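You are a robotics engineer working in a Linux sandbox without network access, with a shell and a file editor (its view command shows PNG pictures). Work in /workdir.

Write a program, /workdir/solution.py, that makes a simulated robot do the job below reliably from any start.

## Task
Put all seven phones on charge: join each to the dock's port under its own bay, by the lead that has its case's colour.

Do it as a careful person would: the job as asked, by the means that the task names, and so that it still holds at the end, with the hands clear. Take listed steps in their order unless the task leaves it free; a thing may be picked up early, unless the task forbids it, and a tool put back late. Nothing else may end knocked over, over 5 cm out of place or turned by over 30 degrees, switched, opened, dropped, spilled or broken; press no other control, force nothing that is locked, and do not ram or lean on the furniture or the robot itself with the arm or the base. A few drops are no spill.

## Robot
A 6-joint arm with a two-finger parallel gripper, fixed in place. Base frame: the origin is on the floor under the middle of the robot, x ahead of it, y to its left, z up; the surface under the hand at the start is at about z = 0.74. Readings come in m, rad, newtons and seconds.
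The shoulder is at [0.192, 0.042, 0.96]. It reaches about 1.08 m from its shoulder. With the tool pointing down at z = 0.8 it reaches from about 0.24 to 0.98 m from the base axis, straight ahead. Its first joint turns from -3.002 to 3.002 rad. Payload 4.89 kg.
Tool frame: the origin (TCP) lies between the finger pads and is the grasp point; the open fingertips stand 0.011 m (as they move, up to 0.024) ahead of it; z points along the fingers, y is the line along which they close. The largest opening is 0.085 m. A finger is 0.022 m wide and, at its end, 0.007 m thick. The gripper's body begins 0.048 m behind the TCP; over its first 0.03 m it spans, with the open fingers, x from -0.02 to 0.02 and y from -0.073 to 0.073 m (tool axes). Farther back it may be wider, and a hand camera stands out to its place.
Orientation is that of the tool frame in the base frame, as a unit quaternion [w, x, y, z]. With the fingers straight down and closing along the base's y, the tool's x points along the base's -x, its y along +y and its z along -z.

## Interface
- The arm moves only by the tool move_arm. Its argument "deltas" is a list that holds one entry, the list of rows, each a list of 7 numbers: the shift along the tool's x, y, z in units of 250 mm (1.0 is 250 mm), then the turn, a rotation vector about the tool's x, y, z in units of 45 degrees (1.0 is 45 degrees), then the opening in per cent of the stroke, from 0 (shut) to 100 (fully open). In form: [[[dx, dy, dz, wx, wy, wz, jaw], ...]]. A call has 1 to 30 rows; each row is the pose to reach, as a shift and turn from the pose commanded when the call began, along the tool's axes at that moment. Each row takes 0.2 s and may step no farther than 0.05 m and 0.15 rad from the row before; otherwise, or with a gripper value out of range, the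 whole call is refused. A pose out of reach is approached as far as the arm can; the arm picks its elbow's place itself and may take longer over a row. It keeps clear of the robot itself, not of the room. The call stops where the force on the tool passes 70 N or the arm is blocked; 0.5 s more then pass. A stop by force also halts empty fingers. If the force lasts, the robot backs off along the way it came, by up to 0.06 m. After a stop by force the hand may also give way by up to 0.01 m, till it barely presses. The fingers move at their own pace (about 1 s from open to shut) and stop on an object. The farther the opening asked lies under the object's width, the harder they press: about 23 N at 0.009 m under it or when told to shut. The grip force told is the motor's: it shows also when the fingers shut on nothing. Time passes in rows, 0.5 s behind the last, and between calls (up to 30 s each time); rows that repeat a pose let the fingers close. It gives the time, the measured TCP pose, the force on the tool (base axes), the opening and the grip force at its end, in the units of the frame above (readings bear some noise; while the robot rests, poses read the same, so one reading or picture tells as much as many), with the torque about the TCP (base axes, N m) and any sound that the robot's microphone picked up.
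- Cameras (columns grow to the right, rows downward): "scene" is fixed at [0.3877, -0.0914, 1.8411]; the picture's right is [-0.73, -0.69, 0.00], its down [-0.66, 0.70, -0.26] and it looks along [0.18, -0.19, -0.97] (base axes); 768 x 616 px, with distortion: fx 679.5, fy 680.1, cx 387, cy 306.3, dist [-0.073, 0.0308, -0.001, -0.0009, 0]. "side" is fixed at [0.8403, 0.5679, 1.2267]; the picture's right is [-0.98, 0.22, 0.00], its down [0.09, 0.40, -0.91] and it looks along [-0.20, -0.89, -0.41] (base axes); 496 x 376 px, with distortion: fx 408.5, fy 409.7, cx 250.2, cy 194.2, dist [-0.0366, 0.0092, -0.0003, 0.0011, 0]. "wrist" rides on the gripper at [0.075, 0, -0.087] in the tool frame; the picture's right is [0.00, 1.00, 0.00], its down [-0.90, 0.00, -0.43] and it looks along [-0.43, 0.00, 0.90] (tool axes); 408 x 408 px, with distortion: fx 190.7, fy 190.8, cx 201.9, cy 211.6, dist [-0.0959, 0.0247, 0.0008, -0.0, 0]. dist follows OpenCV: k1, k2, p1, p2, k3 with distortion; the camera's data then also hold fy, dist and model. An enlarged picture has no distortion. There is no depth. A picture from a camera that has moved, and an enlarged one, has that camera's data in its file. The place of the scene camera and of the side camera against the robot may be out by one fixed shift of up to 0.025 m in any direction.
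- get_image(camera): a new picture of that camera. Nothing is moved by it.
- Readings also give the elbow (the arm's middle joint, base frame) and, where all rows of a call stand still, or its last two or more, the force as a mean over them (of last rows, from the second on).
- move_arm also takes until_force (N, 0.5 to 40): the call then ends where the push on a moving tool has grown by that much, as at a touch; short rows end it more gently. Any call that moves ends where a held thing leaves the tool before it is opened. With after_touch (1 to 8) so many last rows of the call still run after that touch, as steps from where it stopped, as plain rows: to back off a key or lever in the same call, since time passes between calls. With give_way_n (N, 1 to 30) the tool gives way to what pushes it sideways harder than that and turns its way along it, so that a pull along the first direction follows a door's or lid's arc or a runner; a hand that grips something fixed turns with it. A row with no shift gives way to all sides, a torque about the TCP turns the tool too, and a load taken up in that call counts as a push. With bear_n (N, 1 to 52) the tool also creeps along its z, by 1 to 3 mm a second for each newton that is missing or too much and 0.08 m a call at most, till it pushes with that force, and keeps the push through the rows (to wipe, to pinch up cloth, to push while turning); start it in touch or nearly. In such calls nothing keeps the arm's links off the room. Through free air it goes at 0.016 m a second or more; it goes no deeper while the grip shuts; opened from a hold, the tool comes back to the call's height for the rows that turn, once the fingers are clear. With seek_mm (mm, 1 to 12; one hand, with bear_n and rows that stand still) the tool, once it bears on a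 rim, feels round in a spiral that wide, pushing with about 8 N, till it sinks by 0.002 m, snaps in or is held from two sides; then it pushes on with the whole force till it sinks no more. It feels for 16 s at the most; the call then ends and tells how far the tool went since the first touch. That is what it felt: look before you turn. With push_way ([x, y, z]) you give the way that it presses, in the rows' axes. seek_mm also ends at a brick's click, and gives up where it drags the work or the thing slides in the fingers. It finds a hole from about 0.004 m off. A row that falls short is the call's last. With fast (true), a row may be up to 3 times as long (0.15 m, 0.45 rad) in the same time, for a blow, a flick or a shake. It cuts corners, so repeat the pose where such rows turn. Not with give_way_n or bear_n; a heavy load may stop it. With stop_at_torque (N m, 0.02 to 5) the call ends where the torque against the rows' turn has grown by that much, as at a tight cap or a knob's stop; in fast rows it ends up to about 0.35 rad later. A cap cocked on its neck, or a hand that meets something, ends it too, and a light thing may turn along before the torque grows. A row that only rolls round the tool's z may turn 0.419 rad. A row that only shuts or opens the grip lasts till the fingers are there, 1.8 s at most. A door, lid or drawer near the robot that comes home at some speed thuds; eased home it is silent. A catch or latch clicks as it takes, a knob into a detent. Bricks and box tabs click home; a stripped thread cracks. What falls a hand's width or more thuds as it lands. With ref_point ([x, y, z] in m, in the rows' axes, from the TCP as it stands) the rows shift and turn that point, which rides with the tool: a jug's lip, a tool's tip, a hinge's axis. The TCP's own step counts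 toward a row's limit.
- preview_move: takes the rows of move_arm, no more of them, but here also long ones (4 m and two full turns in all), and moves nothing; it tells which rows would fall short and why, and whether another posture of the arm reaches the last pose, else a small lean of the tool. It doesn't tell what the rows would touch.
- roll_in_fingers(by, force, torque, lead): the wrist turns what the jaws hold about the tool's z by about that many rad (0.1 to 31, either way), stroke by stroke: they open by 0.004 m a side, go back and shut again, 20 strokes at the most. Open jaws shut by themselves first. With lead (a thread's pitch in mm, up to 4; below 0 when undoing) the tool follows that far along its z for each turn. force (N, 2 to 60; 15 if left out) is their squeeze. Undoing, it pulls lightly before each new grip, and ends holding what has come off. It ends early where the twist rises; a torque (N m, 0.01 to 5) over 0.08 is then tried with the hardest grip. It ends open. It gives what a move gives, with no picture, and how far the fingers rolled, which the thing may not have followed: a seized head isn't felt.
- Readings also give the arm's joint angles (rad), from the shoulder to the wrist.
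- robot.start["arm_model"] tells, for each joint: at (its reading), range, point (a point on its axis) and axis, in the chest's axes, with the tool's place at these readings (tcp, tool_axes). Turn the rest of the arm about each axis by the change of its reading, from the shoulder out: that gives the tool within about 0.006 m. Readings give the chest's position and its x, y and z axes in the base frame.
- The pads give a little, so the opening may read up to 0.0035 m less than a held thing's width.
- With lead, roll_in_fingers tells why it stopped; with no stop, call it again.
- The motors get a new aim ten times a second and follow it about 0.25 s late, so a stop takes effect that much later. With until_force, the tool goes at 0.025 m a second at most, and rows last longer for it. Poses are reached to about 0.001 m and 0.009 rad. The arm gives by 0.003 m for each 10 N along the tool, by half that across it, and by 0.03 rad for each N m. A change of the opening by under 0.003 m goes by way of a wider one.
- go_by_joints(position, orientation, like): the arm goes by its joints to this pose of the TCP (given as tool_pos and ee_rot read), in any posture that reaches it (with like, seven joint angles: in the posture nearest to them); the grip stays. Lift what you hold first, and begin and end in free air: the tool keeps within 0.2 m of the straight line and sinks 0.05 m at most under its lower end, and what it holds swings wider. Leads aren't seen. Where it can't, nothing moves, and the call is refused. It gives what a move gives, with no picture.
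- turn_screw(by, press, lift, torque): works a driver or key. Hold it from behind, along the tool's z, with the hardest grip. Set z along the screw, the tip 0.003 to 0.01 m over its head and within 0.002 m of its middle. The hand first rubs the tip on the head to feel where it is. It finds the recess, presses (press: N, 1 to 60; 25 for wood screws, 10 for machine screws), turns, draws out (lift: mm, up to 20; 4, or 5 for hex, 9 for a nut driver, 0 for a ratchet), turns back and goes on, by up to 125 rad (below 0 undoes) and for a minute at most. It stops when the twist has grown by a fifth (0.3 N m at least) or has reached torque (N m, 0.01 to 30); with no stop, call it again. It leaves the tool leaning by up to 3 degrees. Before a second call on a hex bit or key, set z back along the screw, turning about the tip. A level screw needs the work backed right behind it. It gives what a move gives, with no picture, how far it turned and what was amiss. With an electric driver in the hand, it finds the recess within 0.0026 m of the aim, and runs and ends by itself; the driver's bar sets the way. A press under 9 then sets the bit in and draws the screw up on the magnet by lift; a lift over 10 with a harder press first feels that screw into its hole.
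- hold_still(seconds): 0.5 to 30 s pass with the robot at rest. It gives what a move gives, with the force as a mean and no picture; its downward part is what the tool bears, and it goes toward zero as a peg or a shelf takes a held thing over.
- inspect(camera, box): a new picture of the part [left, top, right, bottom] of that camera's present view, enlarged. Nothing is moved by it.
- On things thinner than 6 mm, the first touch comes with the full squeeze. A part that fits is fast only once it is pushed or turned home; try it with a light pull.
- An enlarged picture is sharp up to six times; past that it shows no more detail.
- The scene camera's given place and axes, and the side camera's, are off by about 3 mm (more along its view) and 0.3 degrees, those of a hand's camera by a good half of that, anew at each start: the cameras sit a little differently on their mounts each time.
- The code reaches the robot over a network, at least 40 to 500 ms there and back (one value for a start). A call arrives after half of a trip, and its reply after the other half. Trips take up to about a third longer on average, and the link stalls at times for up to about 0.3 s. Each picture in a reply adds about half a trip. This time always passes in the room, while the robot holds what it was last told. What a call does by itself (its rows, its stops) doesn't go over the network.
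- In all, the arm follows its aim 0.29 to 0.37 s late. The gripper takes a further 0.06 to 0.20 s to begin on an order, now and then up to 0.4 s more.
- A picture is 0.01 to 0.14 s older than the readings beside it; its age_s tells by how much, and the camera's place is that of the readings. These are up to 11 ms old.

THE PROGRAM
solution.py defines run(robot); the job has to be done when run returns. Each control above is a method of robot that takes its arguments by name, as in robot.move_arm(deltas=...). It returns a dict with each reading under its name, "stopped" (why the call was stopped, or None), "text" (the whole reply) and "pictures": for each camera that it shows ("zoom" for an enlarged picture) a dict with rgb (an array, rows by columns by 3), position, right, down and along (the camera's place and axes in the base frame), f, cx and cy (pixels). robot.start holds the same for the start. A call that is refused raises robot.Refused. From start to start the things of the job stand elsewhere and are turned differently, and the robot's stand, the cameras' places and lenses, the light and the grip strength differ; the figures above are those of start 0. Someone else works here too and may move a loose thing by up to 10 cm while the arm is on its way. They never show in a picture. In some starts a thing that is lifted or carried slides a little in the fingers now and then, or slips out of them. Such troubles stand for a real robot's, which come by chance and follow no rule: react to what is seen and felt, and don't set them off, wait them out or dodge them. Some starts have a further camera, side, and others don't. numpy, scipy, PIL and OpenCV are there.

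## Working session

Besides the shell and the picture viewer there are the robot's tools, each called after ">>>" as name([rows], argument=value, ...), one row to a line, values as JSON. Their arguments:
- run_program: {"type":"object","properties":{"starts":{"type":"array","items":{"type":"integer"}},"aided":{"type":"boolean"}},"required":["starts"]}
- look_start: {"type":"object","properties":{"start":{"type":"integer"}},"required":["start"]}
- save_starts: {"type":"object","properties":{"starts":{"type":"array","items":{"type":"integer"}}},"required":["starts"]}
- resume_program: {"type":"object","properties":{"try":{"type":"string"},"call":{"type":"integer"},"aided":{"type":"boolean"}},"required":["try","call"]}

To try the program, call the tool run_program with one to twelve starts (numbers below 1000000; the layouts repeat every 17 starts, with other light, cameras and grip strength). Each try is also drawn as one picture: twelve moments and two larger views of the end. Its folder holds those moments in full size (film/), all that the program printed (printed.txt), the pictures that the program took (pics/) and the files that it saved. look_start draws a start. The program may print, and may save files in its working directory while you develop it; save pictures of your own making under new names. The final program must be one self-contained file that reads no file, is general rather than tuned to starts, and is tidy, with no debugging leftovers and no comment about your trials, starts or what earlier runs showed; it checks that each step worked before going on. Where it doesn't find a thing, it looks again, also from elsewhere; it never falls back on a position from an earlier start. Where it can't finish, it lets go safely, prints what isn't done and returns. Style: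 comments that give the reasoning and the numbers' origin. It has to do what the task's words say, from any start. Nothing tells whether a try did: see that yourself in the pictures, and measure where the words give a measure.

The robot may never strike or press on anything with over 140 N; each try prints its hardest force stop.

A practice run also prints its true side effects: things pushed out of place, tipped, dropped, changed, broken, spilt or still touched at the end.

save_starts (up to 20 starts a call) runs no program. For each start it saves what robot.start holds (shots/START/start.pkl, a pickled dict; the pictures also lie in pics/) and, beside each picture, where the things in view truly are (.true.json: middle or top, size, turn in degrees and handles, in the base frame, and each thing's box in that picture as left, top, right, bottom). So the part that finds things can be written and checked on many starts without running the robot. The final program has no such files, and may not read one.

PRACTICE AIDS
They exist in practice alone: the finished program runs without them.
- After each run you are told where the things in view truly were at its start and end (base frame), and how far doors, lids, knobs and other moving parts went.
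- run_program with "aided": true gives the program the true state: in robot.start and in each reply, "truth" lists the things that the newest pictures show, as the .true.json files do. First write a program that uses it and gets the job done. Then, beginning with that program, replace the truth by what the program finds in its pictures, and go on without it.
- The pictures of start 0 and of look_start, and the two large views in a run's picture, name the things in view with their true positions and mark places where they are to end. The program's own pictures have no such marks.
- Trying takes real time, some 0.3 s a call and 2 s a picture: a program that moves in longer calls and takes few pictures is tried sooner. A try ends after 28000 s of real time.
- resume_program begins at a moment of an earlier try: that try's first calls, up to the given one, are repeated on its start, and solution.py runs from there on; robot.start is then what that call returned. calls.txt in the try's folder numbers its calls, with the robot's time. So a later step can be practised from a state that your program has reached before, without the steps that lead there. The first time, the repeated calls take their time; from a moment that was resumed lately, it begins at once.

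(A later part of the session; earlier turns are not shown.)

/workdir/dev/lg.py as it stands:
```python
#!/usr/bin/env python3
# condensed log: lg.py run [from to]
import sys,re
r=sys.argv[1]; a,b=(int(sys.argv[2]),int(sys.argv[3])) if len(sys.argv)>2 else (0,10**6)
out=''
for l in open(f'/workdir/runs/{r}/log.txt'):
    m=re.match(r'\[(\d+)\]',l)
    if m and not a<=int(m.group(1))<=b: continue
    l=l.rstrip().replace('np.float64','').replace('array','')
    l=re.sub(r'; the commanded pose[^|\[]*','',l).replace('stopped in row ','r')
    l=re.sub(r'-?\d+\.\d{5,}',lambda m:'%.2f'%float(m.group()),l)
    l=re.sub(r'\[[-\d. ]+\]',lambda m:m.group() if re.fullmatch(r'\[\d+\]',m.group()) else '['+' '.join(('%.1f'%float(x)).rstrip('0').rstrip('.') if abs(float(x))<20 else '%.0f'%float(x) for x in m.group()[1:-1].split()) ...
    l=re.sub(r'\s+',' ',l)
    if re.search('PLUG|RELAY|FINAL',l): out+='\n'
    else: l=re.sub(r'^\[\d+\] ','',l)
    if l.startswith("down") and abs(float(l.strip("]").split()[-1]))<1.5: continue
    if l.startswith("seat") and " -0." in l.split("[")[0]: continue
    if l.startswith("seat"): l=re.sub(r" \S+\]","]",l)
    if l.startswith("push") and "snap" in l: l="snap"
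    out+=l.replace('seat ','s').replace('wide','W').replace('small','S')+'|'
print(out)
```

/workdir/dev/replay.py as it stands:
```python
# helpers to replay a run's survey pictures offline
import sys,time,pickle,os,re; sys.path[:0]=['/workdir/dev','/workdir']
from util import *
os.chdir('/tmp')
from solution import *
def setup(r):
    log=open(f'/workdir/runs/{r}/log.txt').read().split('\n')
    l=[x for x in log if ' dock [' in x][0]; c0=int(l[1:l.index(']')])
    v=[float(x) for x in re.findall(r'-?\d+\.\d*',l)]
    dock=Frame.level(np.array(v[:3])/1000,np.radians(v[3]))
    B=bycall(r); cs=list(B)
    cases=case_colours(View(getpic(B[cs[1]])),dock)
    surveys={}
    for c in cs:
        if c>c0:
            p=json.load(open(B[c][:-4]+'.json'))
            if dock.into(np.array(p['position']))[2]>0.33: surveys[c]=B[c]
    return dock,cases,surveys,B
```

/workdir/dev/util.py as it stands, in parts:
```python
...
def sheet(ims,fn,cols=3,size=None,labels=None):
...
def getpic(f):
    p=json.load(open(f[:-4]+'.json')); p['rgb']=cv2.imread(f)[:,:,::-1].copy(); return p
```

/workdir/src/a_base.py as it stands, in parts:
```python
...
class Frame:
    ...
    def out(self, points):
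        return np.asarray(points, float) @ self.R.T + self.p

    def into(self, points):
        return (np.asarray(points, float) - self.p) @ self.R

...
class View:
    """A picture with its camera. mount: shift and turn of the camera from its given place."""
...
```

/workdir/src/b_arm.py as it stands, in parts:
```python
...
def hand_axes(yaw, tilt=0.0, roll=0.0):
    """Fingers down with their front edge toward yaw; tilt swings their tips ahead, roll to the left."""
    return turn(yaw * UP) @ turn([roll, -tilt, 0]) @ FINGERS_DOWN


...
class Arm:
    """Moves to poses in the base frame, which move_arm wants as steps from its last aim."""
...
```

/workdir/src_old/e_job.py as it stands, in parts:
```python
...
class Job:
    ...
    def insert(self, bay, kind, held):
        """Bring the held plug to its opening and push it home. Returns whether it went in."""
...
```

```bash
cd /workdir && cp -r src src_022 && cat dev/odd.py && python3 dev/odd.py $(ls runs | grep ^022) | cut -c1-220
```

```text
#!/usr/bin/env python3
# only the unusual lines of runs
import sys,subprocess,re
for r in sys.argv[1:]:
    print('==',r)
    L=subprocess.run(['python3','/workdir/dev/lg.py',r],capture_output=True,text=True).stdout.strip().split('\n')
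    n=0
    for l in L:
        odd=bool(re.search(r'>|EXAM|BRUSH|UNPLUG|push',l))
        if 'RELAY' in l:
            n+=1
            m=re.search(r'cable (-?\d+) (-?[\d.]+) .*pinch ([\d.]+)\|laid \[(\S+) (\S+) (\S+)\] \[(\S+) (\S+) (\S+)\] (\d+)',l)
            if not m: odd=True
            else:
                v=[float(x) for x in m.groups()]
                odd|= abs(v[0])>9 or v[1]<.55 or v[4]>-10 or v[4]<-52 or abs(v[5])>22 or abs(v[8])>22 or abs(v[9]-382)>12 or v[3]<-115
        elif ' PLUG' in l:
            m=re.search(r'plug ([\d.]+) .* (\S+)\|grip .*\|snap\|',l)
            odd|= not m or float(m.group(1))<.82 or float(m.group(2))>0
        elif 'FINAL' in l:
            v=[(float(a),float(b)) for a,b in re.findall(r's\d [WS] ([\d.]+) \[(\S+?)\]',l)]
            print('   final',len(v),'min score',min(a for a,b in v),'depth',min(b for a,b in v),max(b for a,b in v),'relays',n)
        elif l.startswith('dock'):
            odd|= l.count('dock')!=3 or float(l.split()[1])<.66 or 'fit 20 20' not in l
        if odd: print(re.sub(r'under \[\] ','',l)[:330])
== 022_start204
[221] RELAY 6 for 4 from [-198 -350] to 370 405 True|cable 0 0.84 [-0.6 -0.6]|pinch 0.0028|laid [-110 44 8] [-72 -5 5] 385 [-36 44] v0|
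   final 14 min score 0.91 depth 0.6 1.8 relays 12
== 022_start205
[27] RELAY 2 for 0 from [-249 239] to -440 385 False|cable -12 0.86 [-0 1.2]|pinch 0.0019|laid [-84 -56 -12] [-63 26 -5] 381 [-58 35] v0|
[228] RELAY 4 for 4 from [-220 -585] to -128 385 True|> out of reach | | [0.4 0.7 -0.3] ["out of reach, approached as far as the arm can: row 15 (row 15: the arm would meet the robot's body; short by 0.024 m and 0.087 ra
[243] RELAY 4 for 4 from [-219 -598] to -128 381 True|cable -12 0.83 [-1.2 -0.6]|pinch 0.003|laid [-117 -54 -4] [-102 27 -7] 381 [-54 38] v0|
[341] PLUG 6 W [-88 -341]|down [0.6 0.3 1.7]|grip 0.0161 5|push [7.9 0.3 -0] [-0.6 -0.1 1.2] 0.0161|> r3: it sank and bears again, or is held from two sides| | [-6.7 5.5 -0.6] []|push [9.8 0.5 2.2] [-8.7 -0.8 -0.6] 0.016
   final 14 min score 0.87 depth 1.0 2.2 relays 12
== 022_start206
[55] RELAY 2 for 0 from [-202 135] to -260 381 False|cable 0 0.84 [-0.6 1.2]|pinch 0.0029|laid [-112 -47 44] [-124 5 46] 385 [-69 27] v0|
[117] PLUG 1 S [-61 183]|plug 0.92 [(0.74)] [-47 190] 1|room -6 0.003|grip 0.0123 5|snap|s1 W 0.92 [1]|s1 S 0.91 [1.4]|
[143] RELAY 2 for 2 from [-257 -263] to 48 385 True|cable 0 0.87 [-0.6 -0.6]|pinch 0.0028|laid [-111 -59 27] [-124 10 40] 381 [-74 33] v-17|
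[157] RELAY 2 for 2 from [-256 48] to 48 381 False|cable 0 0.83 [-1.2 1.2]|pinch 0.0028|laid [-106 -33 34] [-123 18 39] 381 [-51 44] v-17|
[273] RELAY 6 for 5 from [-253 -291] to -570 385 True|cable 0 0.83 [-1.2 -0.6]|pinch 0.003|laid [-57 -30 0] [-54 34 -2] 385 [-32 36] v0|EXAMINE 5 -0.03 325 190|EXAMINE 5 -0.3 381 190|EXAMINE 5 -0.14 381 190|
   final 14 min score 0.9 depth 0.8 2.0 relays 13
== 022_start210
[68] PLUG 0 W [-93 197]|plug 0.92 [(0.73)] [-94 196] 4|room -4 0.0|grip 0.016 5|push [4.6 -0.2 -0.7] [-0.6 -2.2 0.3] 0.016|> r3: it sank and bears again, or is held from two sides| snap | [-6.1 5 -0] []|snap|s0 W 0.92 [0
[107] PLUG 1 W [-90 105]|plug 0.92 [(0.73)] [-89 106] 3|room -4 0.0|grip 0.0163 5|push [5 0 0.1] [-1.4 -3.1 -0.2] 0.0163|> r3: it sank and bears again, or is held from two sides| snap | [-5.6 4.7 0.1] []|snap|s1 W 0.93 [
[336] PLUG 6 W [-88 -336]|plug 0.92 [(0.73)] [-90 -337] 2|room -4 0.0|grip 0.0158 5|push [6.4 -0.1 -0.2] [4.4 -1.3 -1.7] 0.0158|> r3: it sank and bears again, or is held from two sides| snap | [-7.1 4.8 1.8] []|snap|s6 W
   final 14 min score 0.9 depth 0.6 1.8 relays 12
== 022_start211
[26] RELAY 2 for 0 from [-276 292] to -420 385 False|cable 0 0.85 [-0.6 0.6]|pinch 0.0027|laid [-59 -47 -6] [-56 40 -3] 385 [-48 41] v0|EXAMINE 1 -0.03 189 190|EXAMINE 1 -0.3 185 190|EXAMINE 1 -0.14 181 190|BRUSH [-196 2
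[88] PLUG 0 W [-94 190]|grip 0.0159 5|push [6.9 0.3 0.2] [-1.1 -0.1 0.4] 0.0159|> r3: it sank and bears again, or is held from two sides| | [-5.8 5.9 0] []|push [8.8 0 2] [-8.3 0.1 0] 0.0159|s0 W 0.92 [0]|s0 S 0.05 [-11]
[98] PLUG 0 W [-94 190]|down [-0.1 0.6 1.9]|grip 0.016 5|push [6.9 0.2 0.2] [-15.3 -3.1 1.8] 0.016|> r3: it sank and bears again, or is held from two sides| | [-5.9 6.5 0.6] []|push [8.1 -0.3 1.4] [-8.8 0.4 0.6] 0.016|s0
   final 14 min score 0.91 depth -0.4 2.0 relays 11
== 022_start212
dock 0.67 [735 -383 740] -44.5|dock 0.67 [737 -383 740] -45.0|table 740.23 0.035 edge -0.29|fit 20 20 0.11 [-0.1 0.2 -2.2 0.6 0.8 4.2] [0 0 -0.1]|dock [737 -384 740] -45.04|EXAMINE 1 -0.03 317 190|EXAMINE 1 -0.3 389 194|
   final 14 min score 0.9 depth 0.2 1.8 relays 11
== 022_start213
dock 0.62 [452 -596 740] -44.5|dock 0.68 [451 -594 740] -44.5|table 740.13 0.04 edge -0.29|fit 20 20 0.15 [-0.6 0.3 1.3 1 1.3 2.6] [-0 0.1 -0.1]|dock [455 -596 740] -45.03|
[113] RELAY 4 for 2 from [-283 -49] to 370 381 True|cable 0 0.83 [-0 -0.6]|pinch 0.0034|laid [-93 -43 -5] [-91 39 0] 385 [-46 39] v0|EXAMINE 3 -0.03 181 190|EXAMINE 3 -0.3 181 190|EXAMINE 3 -0.14 177 190|BRUSH [-226 -10.
   final 14 min score 0.87 depth 0.8 1.8 relays 12
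== 022_start215
   final 14 min score 0.89 depth 0.8 1.8 relays 11
== 022_start217
[180] RELAY 6 for 3 from [-161 -195] to -570 385 True|cable 0 0.82 [-1.2 -1.2]|pinch 0.003|laid [-76 -9 -32] [-72 62 -22] 385 [-23 74] v19|
[299] RELAY 6 for 6 from [-222 -565] to -304 385 True|cable 0 0.84 [-1.2 -0.6]|pinch 0.0028|laid [-111 -24 -28] [-109 41 -22] 381 [-46 53] v19|
[324] PLUG 6 S [-70 -245]|plug 0.91 [(0.72)] [-92 -230] 22|room -6 0.002|grip 0.0122 5|snap|s6 W 0.92 [1]|s6 S 0.9 [1.6]|
   final 14 min score 0.89 depth 1.0 1.8 relays 11
== 022_start218
[112] RELAY 4 for 2 from [-206 -39] to -320 385 False|cable 27 0.86 [-0 -0]|pinch 0.0031|laid [-100 -10 5] [-151 74 26] 385 [-43 81] v0|EXAMINE 2 -0.03 177 190|EXAMINE 2 -0.3 173 190|EXAMINE 2 -0.14 401 200|
[130] RELAY 2 for 2 from [-350 60] to 48 401 False|cable 0 0.73 [-1.2 0.6]|down [-0.3 0.7 1.5]|pinch 0.0024|laid [-108 -64 -15] [-93 36 -1] 385 [-68 40] v-15|
[198] RELAY 6 for 4 from [-210 -163] to -460 385 False|cable 12 0.67 [-0 -0]|pinch 0.003|laid [-59 -12 8] [-85 60 12] 385 [-36 63] v0|
   final 14 min score 0.9 depth 1.0 1.8 relays 11
== 022_start221
[26] RELAY 1 for 0 from [-302 316] to 370 385 False|cable 0 0.81 [-2.4 -0]|> foreign 0.05|pinch 0.003|laid [-88 -28 7] [-94 36 -1] 385 [-33 38] v0|
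[101] PLUG 1 W [-88 111]|plug 0.92 [(0.73)] [-89 109] 5|room -4 0.0|grip 0.0161 5|push [7.2 -0.4 -0.9] [4 -0.6 -1] 0.0161|> r3: it sank and bears again, or is held from two sides| snap | [-7.1 4.8 1.1] []|snap|s1 W 0.92 
[211] RELAY 5 for 4 from [-243 -276] to -420 381 True|cable 3 0.85 [-0.6 -0]|pinch 0.0028|laid [-55 -25 0] [-65 46 1] 381 [-27 46] v0|EXAMINE 6 -0.03 213 190|EXAMINE 6 -0.3 189 190|EXAMINE 6 -0.14 181 190|BRUSH [-173 -35
[269] RELAY 6 for 5 from [-216 -351] to -540 385 True|cable 0 0.82 [-0.6 0.6]|pinch 0.0027|laid [-55 -6 12] [-58 39 0] 385 [-27 39] v16|
[319] RELAY 6 for 6 from [-219 -542] to -304 385 True|cable 0 0.83 [-0.6 -1.2]|pinch 0.0031|laid [-95 -53 6] [-92 17 -5] 385 [-57 21] v0|
   final 14 min score 0.9 depth 0.8 1.8 relays 12
== 022_start238
[209] RELAY 5 for 4 from [-245 -278] to -420 381 True|cable 0 0.85 [-0 -0.6]|pinch 0.0034|laid [-52 -30 -5] [-56 43 3] 385 [-33 46] v0|EXAMINE 6 -0.03 209 190|EXAMINE 6 -0.3 193 190|EXAMINE 6 -0.14 177 190|BRUSH [-164 -3
   final 14 min score 0.9 depth 0.6 1.8 relays 12
```

```bash
cd /workdir && cat > dev/ends.py <<'EOF'
import sys,glob; sys.path.insert(0,'/workdir/dev')
from util import *
runs=sorted(glob.glob('/workdir/runs/%s_start*'%sys.argv[1]))
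ims=[cv2.imread(sorted(glob.glob(r+'/film/*.png'))[-1])[:,:,::-1] for r in runs]
print(ims[0].shape, sorted(glob.glob(runs[0]+'/film/*')))
sheet(ims,'s',4,(480,384),[r.split('start')[-1] for r in runs])
EOF
python3 dev/ends.py 022
```

```text
(400, 640, 3) ['/workdir/runs/022_start204/film/00_0s.png', '/workdir/runs/022_start204/film/01_41s.png', '/workdir/runs/022_start204/film/02_76s.png', '/workdir/runs/022_start204/film/03_119s.png', '/workdir/runs/022_start204/film/04_172s.png', '/workdir/runs/022_start204/film/05_217s.png', '/workdir/runs/022_start204/film/06_312s.png', '/workdir/runs/022_start204/film/07_399s.png', '/workdir/runs/022_start204/film/08_551s.png', '/workdir/runs/022_start204/film/09_756s.png', '/workdir/runs/022_start204/film/10_843s.png', '/workdir/runs/022_start204/film/11_978s.png']
```

View /workdir/v/s.png

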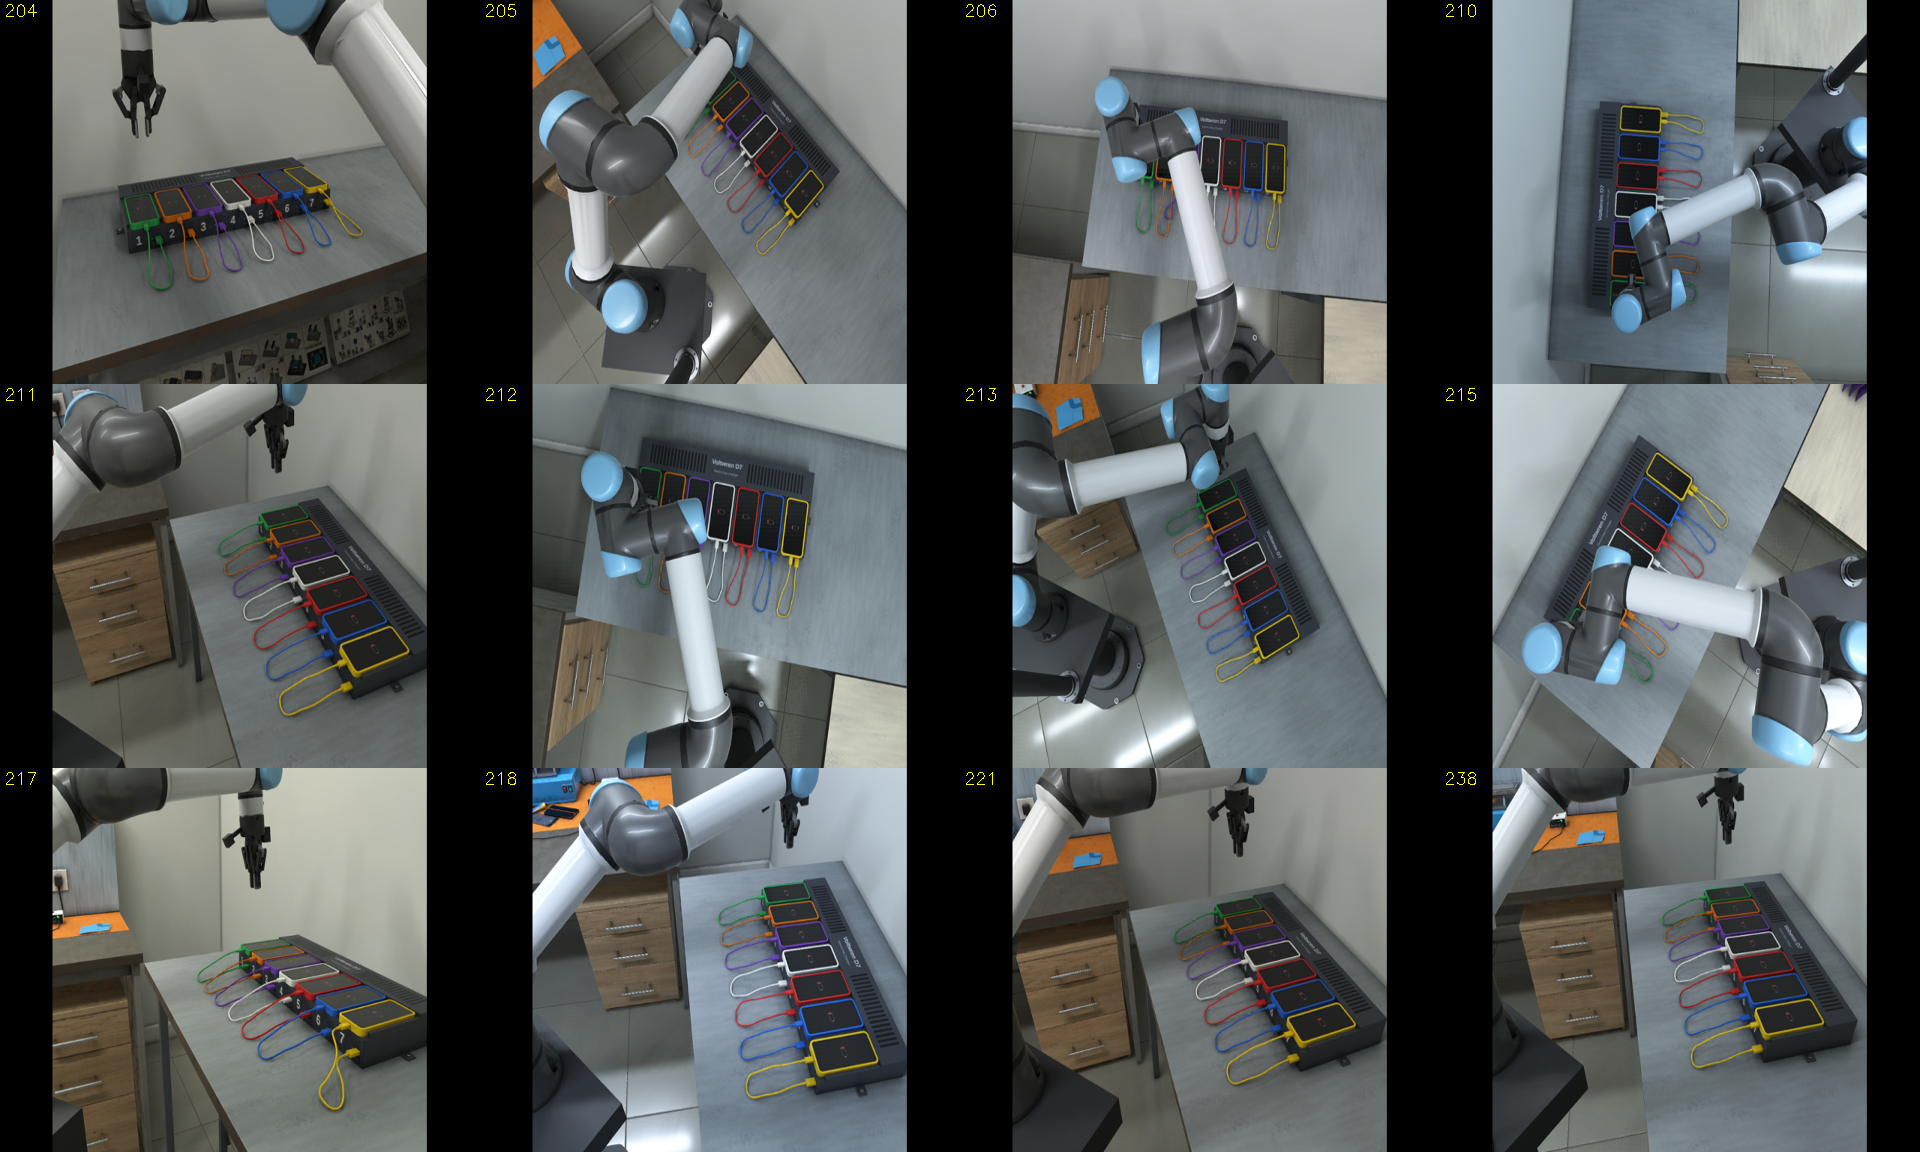

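```bash
cd /workdir && awk -F'[][]' '$2>=72 && $2<=125' runs/022_start211/log.txt | cut -c1-200; echo; tail -16 runs/022_start211/log.txt
```

```text
[77]   laid [-93. -36.   0.] [-90.  28.  -3.] 381 [-36.  31.] v0
[77] PLUG 0 wide [-93. 188.]
[79]   plug 0.92 [np.float64(0.73)] [-93.62 189.87] 2
[79]   room -4 0.0
[81]   down [0.27 0.39 0.31]
[82]   grip 0.0162 5
[84]   push [ 8.76  0.09 -0.59] [-11.31  -3.41   0.  ] snap 0.0162
[88]   seat 0 wide 0.92 [0.  0.4]
[88]   seat 0 small -0.05 [-11.   2.]
[88] PLUG 0 wide [-93.62 189.87]
[90]   down [0.47 0.16 0.79]
[91]   grip 0.0159 5
[92]   push [6.91 0.3  0.18] [-1.06 -0.07  0.4 ]  0.0159
[94]     > stopped in row 3: it sank and bears again, or is held from two sides; the commanded pose is now the measured one |  | [-5.83  5.92  0.04] []
[94]   push [8.75 0.02 1.98] [-8.31  0.06  0.04]  0.0159
[98]   seat 0 wide 0.92 [0. 0.]
[98]   seat 0 small 0.05 [-11.   2.]
[98] PLUG 0 wide [-93.62 189.87]
[100]   down [-0.14  0.58  1.95]
[101]   grip 0.016 5
[102]   push [6.93 0.16 0.18] [-15.34  -3.06   1.8 ]  0.016
[104]     > stopped in row 3: it sank and bears again, or is held from two sides; the commanded pose is now the measured one |  | [-5.89  6.5   0.63] []
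[104]   push [ 8.13 -0.33  1.38] [-8.76  0.42  0.63]  0.016
[108]   seat 0 wide 0.92 [-0.2  0. ]
[108]   seat 0 small -0.14 [-11.   2.]
[108] PLUG 0 small [-57.7  269.67]
[110]   plug 0.92 [np.float64(0.73)] [-45.09 279.96] 4
[110]   room -6 0.0
[112]   down [ 0.94 -0.17  0.15]
[113]   grip 0.0123 5
[115]   push [ 6.95  0.41 -0.69] [-11.95  -4.18  -1.5 ] snap 0.0123
[119]   seat 0 wide 0.92 [ 0.  -0.4]
[119]   seat 0 small 0.91 [0.8 0. ]
[119] RELAY 1 for 1 from [-219.14 -559.51] to 136 under [] 385 True
[121]   cable 0 0.85 [-1.2 -0. ]
[123]   down [0.21 0.3  0.06]
[124]   pinch 0.0033

[360]   seat 6 small 0.91 [ 1.6 -0.4]
[360] FINAL
[362]   seat 6 wide 0.92 [1.6 0. ]
[362]   seat 6 small 0.92 [ 1.8 -0.4]
[364]   seat 5 wide 0.92 [1.6 0. ]
[364]   seat 5 small 0.92 [ 2.  -0.4]
[366]   seat 4 wide 0.91 [1.2 0.4]
[366]   seat 4 small 0.92 [ 1.8 -0.4]
[368]   seat 3 wide 0.92 [1.  0.4]
[368]   seat 3 small 0.92 [1.2 0.4]
[370]   seat 2 wide 0.92 [0.6 0. ]
[370]   seat 2 small 0.92 [1.2 0. ]
[372]   seat 1 wide 0.92 [1.  0.4]
[372]   seat 1 small 0.91 [ 1.2 -0.4]
[374]   seat 0 wide 0.92 [-0.4  0. ]
[374]   seat 0 small 0.91 [0.4 0. ]
```

```bash
cd /workdir && awk -F'[][]' '$2>=325 && $2<=362' runs/022_start205/log.txt | cut -c1-200; echo; tail -16 runs/022_start205/log.txt; cat dev/sh.py
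```

```text
[330]   laid [-89. -37.  -0.] [-91.  34.   0.] 381 [-37.  35.] v0
[330] PLUG 6 wide [ -88.6  -340.85]
[332]   plug 0.92 [np.float64(0.73)] [ -88.19 -340.71] 0
[332]   room -4 0.0
[334]   down [ 0.08 -0.23  0.58]
[335]   grip 0.0161 5
[337]   push [ 7.39  0.31 -0.4 ] [-9.26 -1.62 -1.7 ] snap 0.0161
[341]   seat 6 wide 0.91 [0.  0.4]
[341]   seat 6 small -0.38 [-7.2  2. ]
[341] PLUG 6 wide [ -88.19 -340.71]
[343]   down [0.63 0.31 1.74]
[344]   grip 0.0161 5
[345]   push [ 7.89  0.31 -0.  ] [-0.64 -0.07  1.2 ]  0.0161
[347]     > stopped in row 3: it sank and bears again, or is held from two sides; the commanded pose is now the measured one |  | [-6.74  5.54 -0.56] []
[347]   push [9.8  0.53 2.2 ] [-8.68 -0.85 -0.56]  0.0161
[351]   seat 6 wide 0.92 [0.8 0.4]
[351]   seat 6 small -0.39 [-5.  2.]
[351] PLUG 6 small [ -59.99 -252.  ]
[353]   plug 0.91 [np.float64(0.72)] [ -48.52 -246.32] 4
[353]   room -6 0.0
[355]   down [0.83 0.19 0.21]
[356]   grip 0.0123 5
[358]   push [ 7.59  0.28 -0.66] [-12.37   0.5   -0.6 ] snap 0.0123
[362]   seat 6 wide 0.91 [1.  0.4]
[362]   seat 6 small 0.91 [1.6 0. ]
[362] FINAL

[362]   seat 6 small 0.91 [1.6 0. ]
[362] FINAL
[364]   seat 6 wide 0.91 [1. 0.]
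[364]   seat 6 small 0.91 [1.6 0. ]
[366]   seat 5 wide 0.91 [1. 0.]
[366]   seat 5 small 0.91 [ 1.4 -0.4]
[368]   seat 4 wide 0.92 [1. 0.]
[368]   seat 4 small 0.91 [1.6 0. ]
[370]   seat 3 wide 0.88 [1.6 0. ]
[370]   seat 3 small 0.87 [ 2.2 -0.4]
[372]   seat 2 wide 0.92 [1.2 0.4]
[372]   seat 2 small 0.91 [1.8 0. ]
[374]   seat 1 wide 0.91 [1.  0.4]
[374]   seat 1 small 0.91 [ 1.4 -0.8]
[376]   seat 0 wide 0.92 [1.2 0.4]
[376]   seat 0 small 0.91 [1.4 0. ]
#!/usr/bin/env python3
# usage: sh.py cols size run:call,call+n run:call ...
import sys; sys.path[:0]=['/workdir/dev']
from util import *
cols,size=int(sys.argv[1]),int(sys.argv[2]); ims=[];lb=[]
for a in sys.argv[3:]:
    r,cs=a.split(':'); B=bycall(r); ns=np.array(list(B))
    for c in cs.split(','):
        n=1
        if '+' in c: c,n=c.split('+'); n=int(n)
        k=int(np.argmax(ns>=int(c))) if (ns>=int(c)).any() else len(ns)-1
        for j in range(k,min(k+n,len(ns))):
            ims.append(cv2.imread(B[ns[j]])[:,:,::-1]); lb.append(f'{r.split("start")[1]}:{ns[j]}')
sheet(ims,'s',cols,(size,size),lb)
```

```bash
cd /workdir && python3 dev/sh.py 4 480 022_start211:88,93,98,103,108,374 022_start212:346+2; grep -n "" runs/022_start211/calls.txt | sed -n 80,110p | cut -c1-160
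```

```text
80:80 225.4 s move_arm
81:81 230.9 s move_arm
82:82 233.0 s move_arm
83:83 237.3 s move_arm
84:84 242.4 s move_arm
85:85 244.5 s move_arm
86:86 246.0 s move_arm
87:87 248.0 s move_arm
88:88 248.3 s inspect
89:89 250.6 s move_arm
90:90 254.9 s move_arm
91:91 257.0 s move_arm
92:92 259.0 s move_arm
93:93 259.2 s inspect
94:94 273.0 s move_arm
95:95 274.7 s move_arm
96:96 276.1 s move_arm
97:97 278.2 s move_arm
98:98 278.5 s inspect
99:99 280.8 s move_arm
100:100 285.1 s move_arm
101:101 287.2 s move_arm
102:102 289.6 s move_arm
103:103 289.8 s inspect
104:104 304.8 s move_arm
105:105 306.4 s move_arm
106:106 307.9 s move_arm
107:107 309.9 s move_arm
108:108 310.1 s inspect
109:109 312.3 s move_arm
110:110 312.6 s inspect
```

View /workdir/v/s.png

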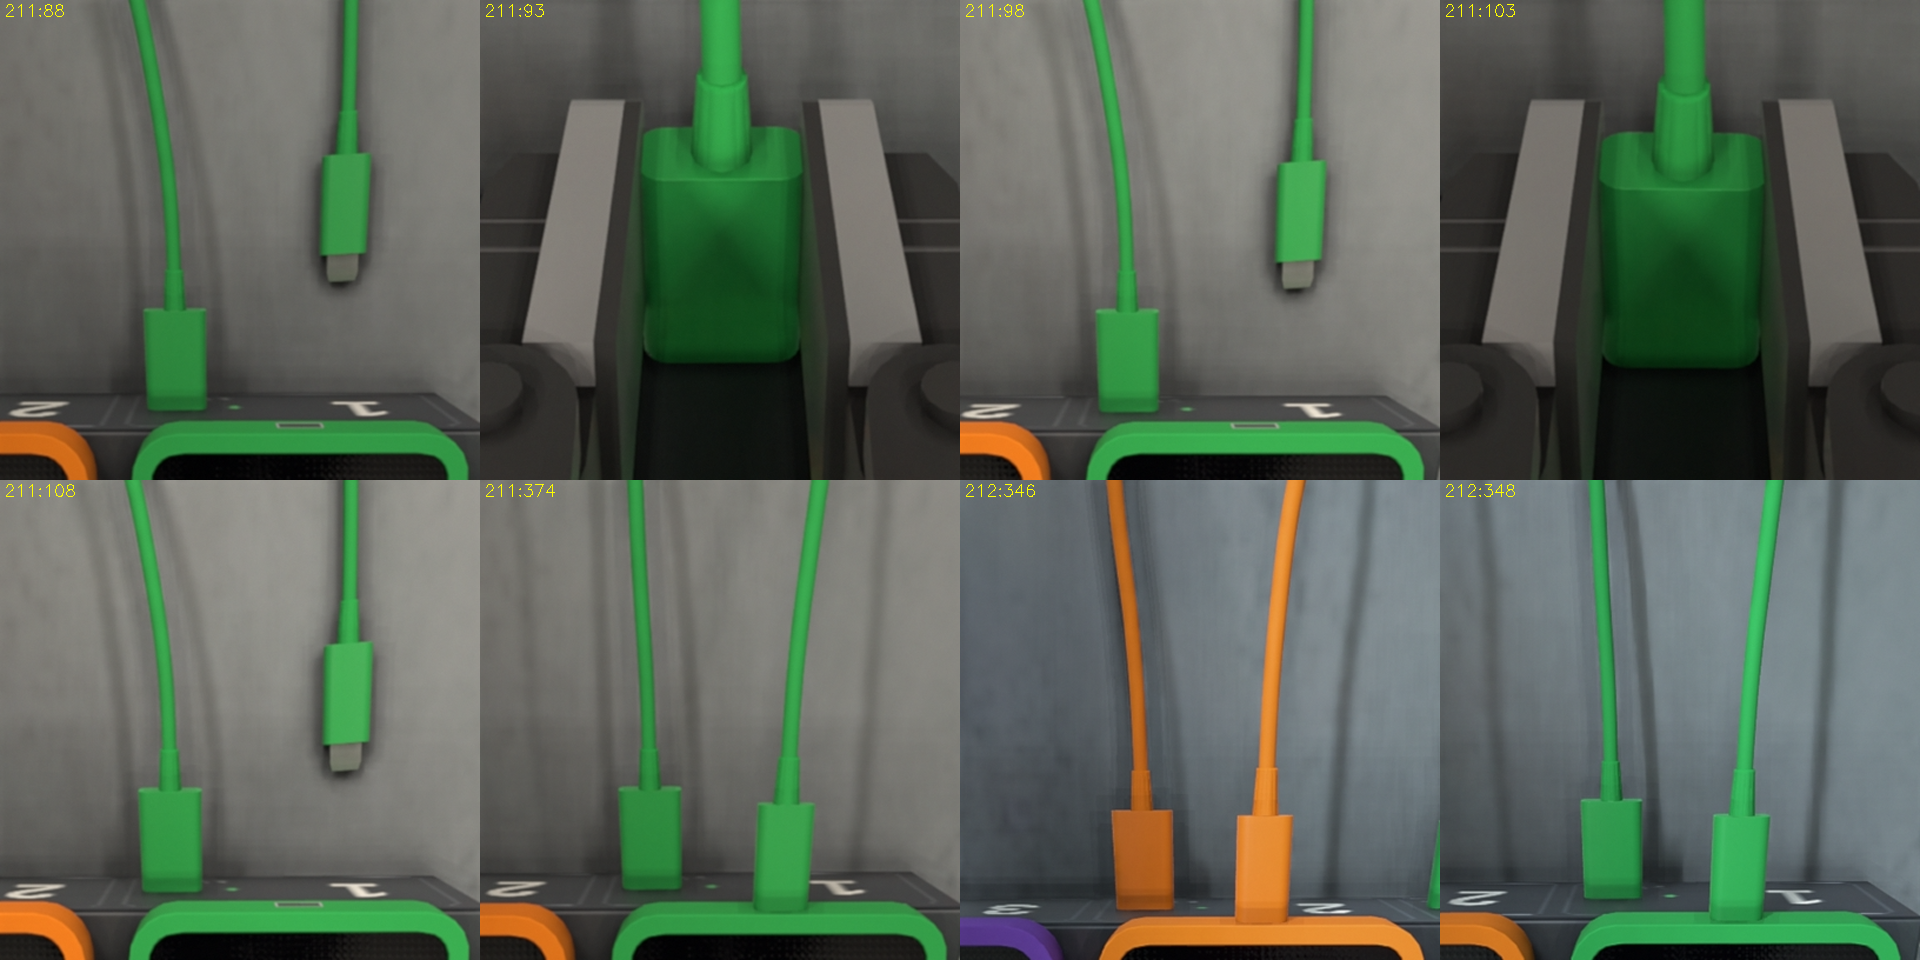

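```bash
cd /workdir && python3 - <<'EOF'
import glob,re,numpy as np
rows=[]
for r in sorted(glob.glob('runs/0[12]*_start*')):
    if r[5:8] not in('016','017','018','022'): continue
    try: L=open(r+'/log.txt').read()
    except: continue
    if 'FINAL' not in L: continue
    f=L.split('FINAL')[-1]
    v={(int(b),k):float(x) for b,k,s,x in re.findall(r'seat (\d) (\w+) (\S+) \[ *(-?[\d.]+)',f) if float(s)>.55}
    if len(v)<14: continue
    d=re.findall(r'dock \[([^\]]*)\]',L)[0]
    fit=re.findall(r'fit .*',L)[-1]
    rows.append([v[b,k] for k in('wide','small') for b in range(7)])
    if min(rows[-1])<0.6 or max(rows[-1])>2.1: print(r[5:],rows[-1],d,fit[:70])
rows=np.array(rows); np.set_printoptions(precision=2,suppress=True,linewidth=200)
print(len(rows),rows.mean(0),rows.std(0),rows.min(0),rows.max(0),sep='\n')
EOF
grep -h -A6 "seat . wide 0.9. \[ *-\?0\.[0-4]\? " runs/01[678]*/log.txt | grep -c PLUG
```

```text
016_start10 [1.0, 1.2, 1.2, 1.4, 1.0, 1.0, 1.2, 1.2, 1.6, 1.4, 2.8, 1.4, 1.6, 1.6]  701.96 -348.05  740.18 fit 20 20 0.37 [-0.55  2.41 -0.77 -1.95  0.49 -0.38] [ 0.02 -0.06 -0.0
016_start6 [0.8, 0.4, 1.0, 1.2, 1.0, 1.0, 1.2, 1.6, 1.0, 1.6, 1.8, 1.6, 1.6, 1.4]  701.47 -348.51  740.22 fit 20 20 0.15 [ 1.23  1.35 -3.46 -0.22  2.5  -2.57] [ 0.09  0.02 -0.0
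017_start14 [0.8, 1.0, 1.4, 1.4, 1.2, 1.0, 1.8, 1.6, 1.6, 1.2, 1.6, 1.6, 1.8, 2.4]  702.01 -348.32  739.98 fit 20 20 0.36 [ 0.09  1.19  3.74 -0.22  0.66  0.91] [-0.01 -0.07 -0.0
017_start21 [1.0, 0.8, 1.0, 1.4, 0.4, 1.0, 1.0, 1.6, 1.6, 1.2, 2.2, 1.2, 1.6, 1.0]  667.18 -383.38  740.18 fit 20 20 0.28 [ 1.18  0.82  0.81 -1.47 -0.48 -2.15] [ 0.12  0.03 -0.1
017_start25 [0.4, 1.0, 1.0, 1.4, 1.2, 1.2, 1.4, 1.0, 1.6, 1.4, 1.4, 1.8, 1.6, 1.8]  737.55 -383.64  740.13 fit 20 20 0.15 [-0.17 -0.12 -0.24  0.35  2.16 -2.1 ] [-0.01 -0.    0. 
017_start8 [0.8, 1.2, 0.2, 1.0, 0.8, 1.2, 0.8, 1.2, 2.0, 1.2, 1.8, 0.0, 1.6, 0.2]  738.17 -382.62  740.2  fit 20 20 0.23 [ 1.08 -0.12 -1.55 -0.45 -1.4  -1.41] [-0.08  0.01 -0.0
018_start38 [0.8, 1.0, 1.0, 1.4, 1.2, 1.2, 1.4, 1.4, 1.4, 1.4, 2.4, 1.6, 1.6, 1.8]  666.52 -383.59  740.08 fit 20 20 0.25 [ 0.76 -0.39 -2.78  0.99  2.22 -0.79] [ 0.09  0.04 -0.1
018_start39 [1.0, 1.0, 1.2, 1.2, 1.2, 1.2, 1.6, 1.6, 1.6, 1.6, 2.2, 1.8, 1.8, 1.8]  631.43 -348.41  740.33 fit 20 20 0.15 [-0.75 -0.2   0.48 -0.07  0.1   1.18] [-0.06  0.    0.0
018_start41 [0.6, 0.6, 1.0, 1.2, 1.4, 1.4, 1.4, 1.4, 1.4, 1.6, 1.4, 2.2, 1.8, 2.0]  737.93 -383.23  740.15 fit 20 20 0.34 [ 0.95  1.56  0.55  0.04  3.58 -3.77] [-0.26 -0.01  0.1
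018_start42 [0.4, 1.0, 1.0, 1.0, 1.0, 1.2, 1.4, 1.0, 1.4, 1.4, 1.8, 1.4, 1.6, 1.8]  736.63 -383.73  740.21 fit 20 20 0.13 [ 0.1   1.6   1.65 -1.35  2.87  3.49] [ 0.01 -0.05 -0.0
022_start205 [1.2, 1.0, 1.2, 1.6, 1.0, 1.0, 1.0, 1.4, 1.4, 1.8, 2.2, 1.6, 1.4, 1.6]  560.83 -348.59  740.32 fit 20 20 0.16 [ 0.89  1.11 -1.1  -0.42 -0.43  0.57] [ 0.   -0.02 -0.0
022_start211 [-0.4, 1.0, 0.6, 1.0, 1.2, 1.6, 1.6, 0.4, 1.2, 1.2, 1.2, 1.8, 2.0, 1.8]  737.69 -383.57  740.16 fit 20 20 0.18 [-0.11  1.53  0.53 -0.92 -2.1   3.39] [ 0.04  0.04 -0.0
022_start212 [0.2, 1.0, 1.0, 1.2, 1.2, 1.4, 1.4, 0.8, 1.4, 1.4, 1.4, 1.4, 1.8, 1.8]  737.48 -383.79  740.22 fit 20 20 0.11 [-0.1   0.2  -2.19  0.62  0.84  4.2 ] [ 0.    0.01 -0.0
44
[0.86 1.   1.02 1.19 1.13 1.16 1.19 1.4  1.5  1.42 1.75 1.45 1.64 1.55]
[0.31 0.19 0.22 0.2  0.2  0.19 0.24 0.32 0.19 0.2  0.31 0.35 0.16 0.34]
[-0.4  0.4  0.2  0.8  0.4  0.8  0.6  0.4  1.   1.   1.2  0.   1.2  0.2]
[1.2 1.4 1.4 1.6 1.6 1.6 1.8 2.  2.  1.8 2.8 2.2 2.  2.4]
4
```

```bash
cd /workdir && awk -F'[][]' '$2>=226 && $2<=260' runs/022_start205/log.txt | cut -c1-330; sed -n 228,245p runs/022_start205/calls.txt; grep -h "out of reach" runs/01[678]*/log.txt runs/02[02]*/log.txt | cut -c1-260
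```

```text
[227]   laid [-53. -32.   0.] [-53.  28.  -5.] 385 [-32.  34.] v0
[228] RELAY 4 for 4 from [-219.62 -585.33] to -128 under [] 385 True
[230]     > out of reach |  | [ 0.4  0.7 -0.3] ["out of reach, approached as far as the arm can: row 15 (row 15: the arm would meet the robot's body; short by 0.024 m and 0.087 rad)"]
[231]     > out of reach |  | [-0.1 -0.1  0.4] ["out of reach, approached as far as the arm can: row 1 (row 1: the arm would meet the robot's body; short by 0.026 m and 0.0 rad)"]
[232]     > by joints
[232]   cable 0 -0.3 [-0. -0.]
[234]     > out of reach |  | [ 0.5  0.5 -0.8] ["out of reach, approached as far as the arm can: row 1 (row 1: the arm would meet the robot's body; short by 0.008 m and 0.0 rad)"]
[243] RELAY 4 for 4 from [-218.87 -598.13] to -128 under [] 381 True
[246]   cable -12 0.83 [-1.2 -0.6]
[248]   down [-0.12 -0.1   0.12]
[249]   pinch 0.003
[259]   laid [-117.  -54.   -4.] [-102.   27.   -7.] 381 [-54.  38.] v0
[259] PLUG 4 wide [-117.09 -181.73]
228 590.8 s preview_move
229 591.1 s preview_move
230 594.8 s move_arm
231 595.9 s move_arm
232 597.4 s move_arm
233 598.3 s move_arm
234 602.1 s move_arm
235 602.2 s inspect
236 605.2 s move_arm
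237 605.4 s inspect
238 608.4 s move_arm
239 608.5 s inspect
240 611.5 s move_arm
241 611.7 s inspect
242 613.0 s preview_move
243 613.2 s preview_move
244 619.3 s move_arm
245 619.4 s inspect
[345]     > out of reach |  | [ 0.  -1.4 -0.7] ['out of reach, approached as far as the arm can: row 4 (row 4: joint 3 at its end (1 is at the shoulder); short by 0.011 m and 0.0 rad)']
[643]     > out of reach |  | [-0.2 -0.1 -0.1] ['out of reach, approached as far as the arm can: row 4 (row 4: joint 3 at its end (1 is at the shoulder); short by 0.009 m and 0.0 rad)']
[230]     > out of reach |  | [ 0.4  0.7 -0.3] ["out of reach, approached as far as the arm can: row 15 (row 15: the arm would meet the robot's body; short by 0.024 m and 0.087 rad)"]
[231]     > out of reach |  | [-0.1 -0.1  0.4] ["out of reach, approached as far as the arm can: row 1 (row 1: the arm would meet the robot's body; short by 0.026 m and 0.0 rad)"]
[234]     > out of reach |  | [ 0.5  0.5 -0.8] ["out of reach, approached as far as the arm can: row 1 (row 1: the arm would meet the robot's body; short by 0.008 m and 0.0 rad)"]
```

```bash
cd /workdir && cat > /tmp/g.py <<'EOF'
import sys; sys.path.insert(0,'/workdir/dev')
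from replay import *
r='022_start205'
dock,cases,surveys,B=setup(r)
st=pickle.load(open('/workdir/shots/1/start.pkl','rb'))
class R: start=st
arm=Arm(R)
def j1(p):
    return np.arctan2(p[1],p[0])-np.arcsin(0.13/np.hypot(*p[:2]))
for c in B:
    if 218<c<250:
        v=View(getpic(B[c])); 
        p=v.given.p
        print(c,(p*1000).round(), (dock.into(p)*1000).round())
place=np.array([-0.2196,-0.5853,0.2])
for yaw in np.radians([-90,-60,-120]):
    Rr=hand_axes(dock.yaw+yaw,0); p=dock.out(place)-Rr@arm.camera_on_hand.p
    print(p, np.hypot(*p[:2]), j1(p))
print(st['arm_model'])
EOF
python3 /tmp/g.py; ls runs/022_start205 | head -30
```

```text
225 [ 153. -556. 1121.] [-142. -435.  381.]
227 [ 299. -410. 1120.] [-142. -229.  379.]
235 [  38. -672. 1121.] [-141. -599.  381.]
237 [ 263. -445. 1119.] [-142. -279.  379.]
239 [ 489. -223. 1125.] [-140.   38.  384.]
241 [ 721.    4. 1116.] [-136.  362.  376.]
245 [ -18. -619.  940.] [-218. -600.  200.]
[-0.06 -0.66  0.85] 0.6630697573929022 -1.860895728745305
[-0.03 -0.68  0.85] 0.6802821591465658 -1.8040204592853915
[-0.08 -0.63  0.85] 0.631732334435552 -1.9062345323814034
{'at': [-0.19268, 0.02199, 0.0, 1.86035, 1.88234, 1.5708, -0.19268], 'range': [[-2.96706, 2.96706], [-1.65806, 1.95477], [0.0, 0.0], [0.03491, 2.86234], [-1.15192, 4.76475], [-2.96706, 2.96706], [-3.05433, 3.05433]], 'point': [[0.06, 0.0, 0.0], [0.0864, 0.1354, 0.0], [0.0864, 0.1354, 0.0], [0.0705, 0.0051, 0.4249], [0.4367, -0.0664, 0.3047], [0.4611, 0.0583, 0.3047], [0.5592, 0.0391, 0.2047]], 'axis': [[0.0, 0.0, 1.0], [0.1916, 0.9815, 0.0], [0.0, 0.0, 0.0], [0.1916, 0.9815, 0.0], [-0.1916, -0.9815, 0.0], [-0.9815, 0.1916, 0.0], [0.0, 0.0, -1.0]], 'slides': [False, False, False, False, False, False, False], 'tcp': [0.5592, 0.0391, 0.0627], 'tool_axes': [[-1.0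, 0.0, 0.0], [0.0, 1.0, 0.0], [0.0, 0.0, -1.0]]}
calls.txt
film
film.png
log.txt
map_026.png
map_042.png
map_054.png
map_066.png
map_102.png
map_140.png
map_157.png
map_191.png
map_227.png
map_242.png
map_259.png
map_294.png
map_330.png
pics
printed.txt
solution.py
```

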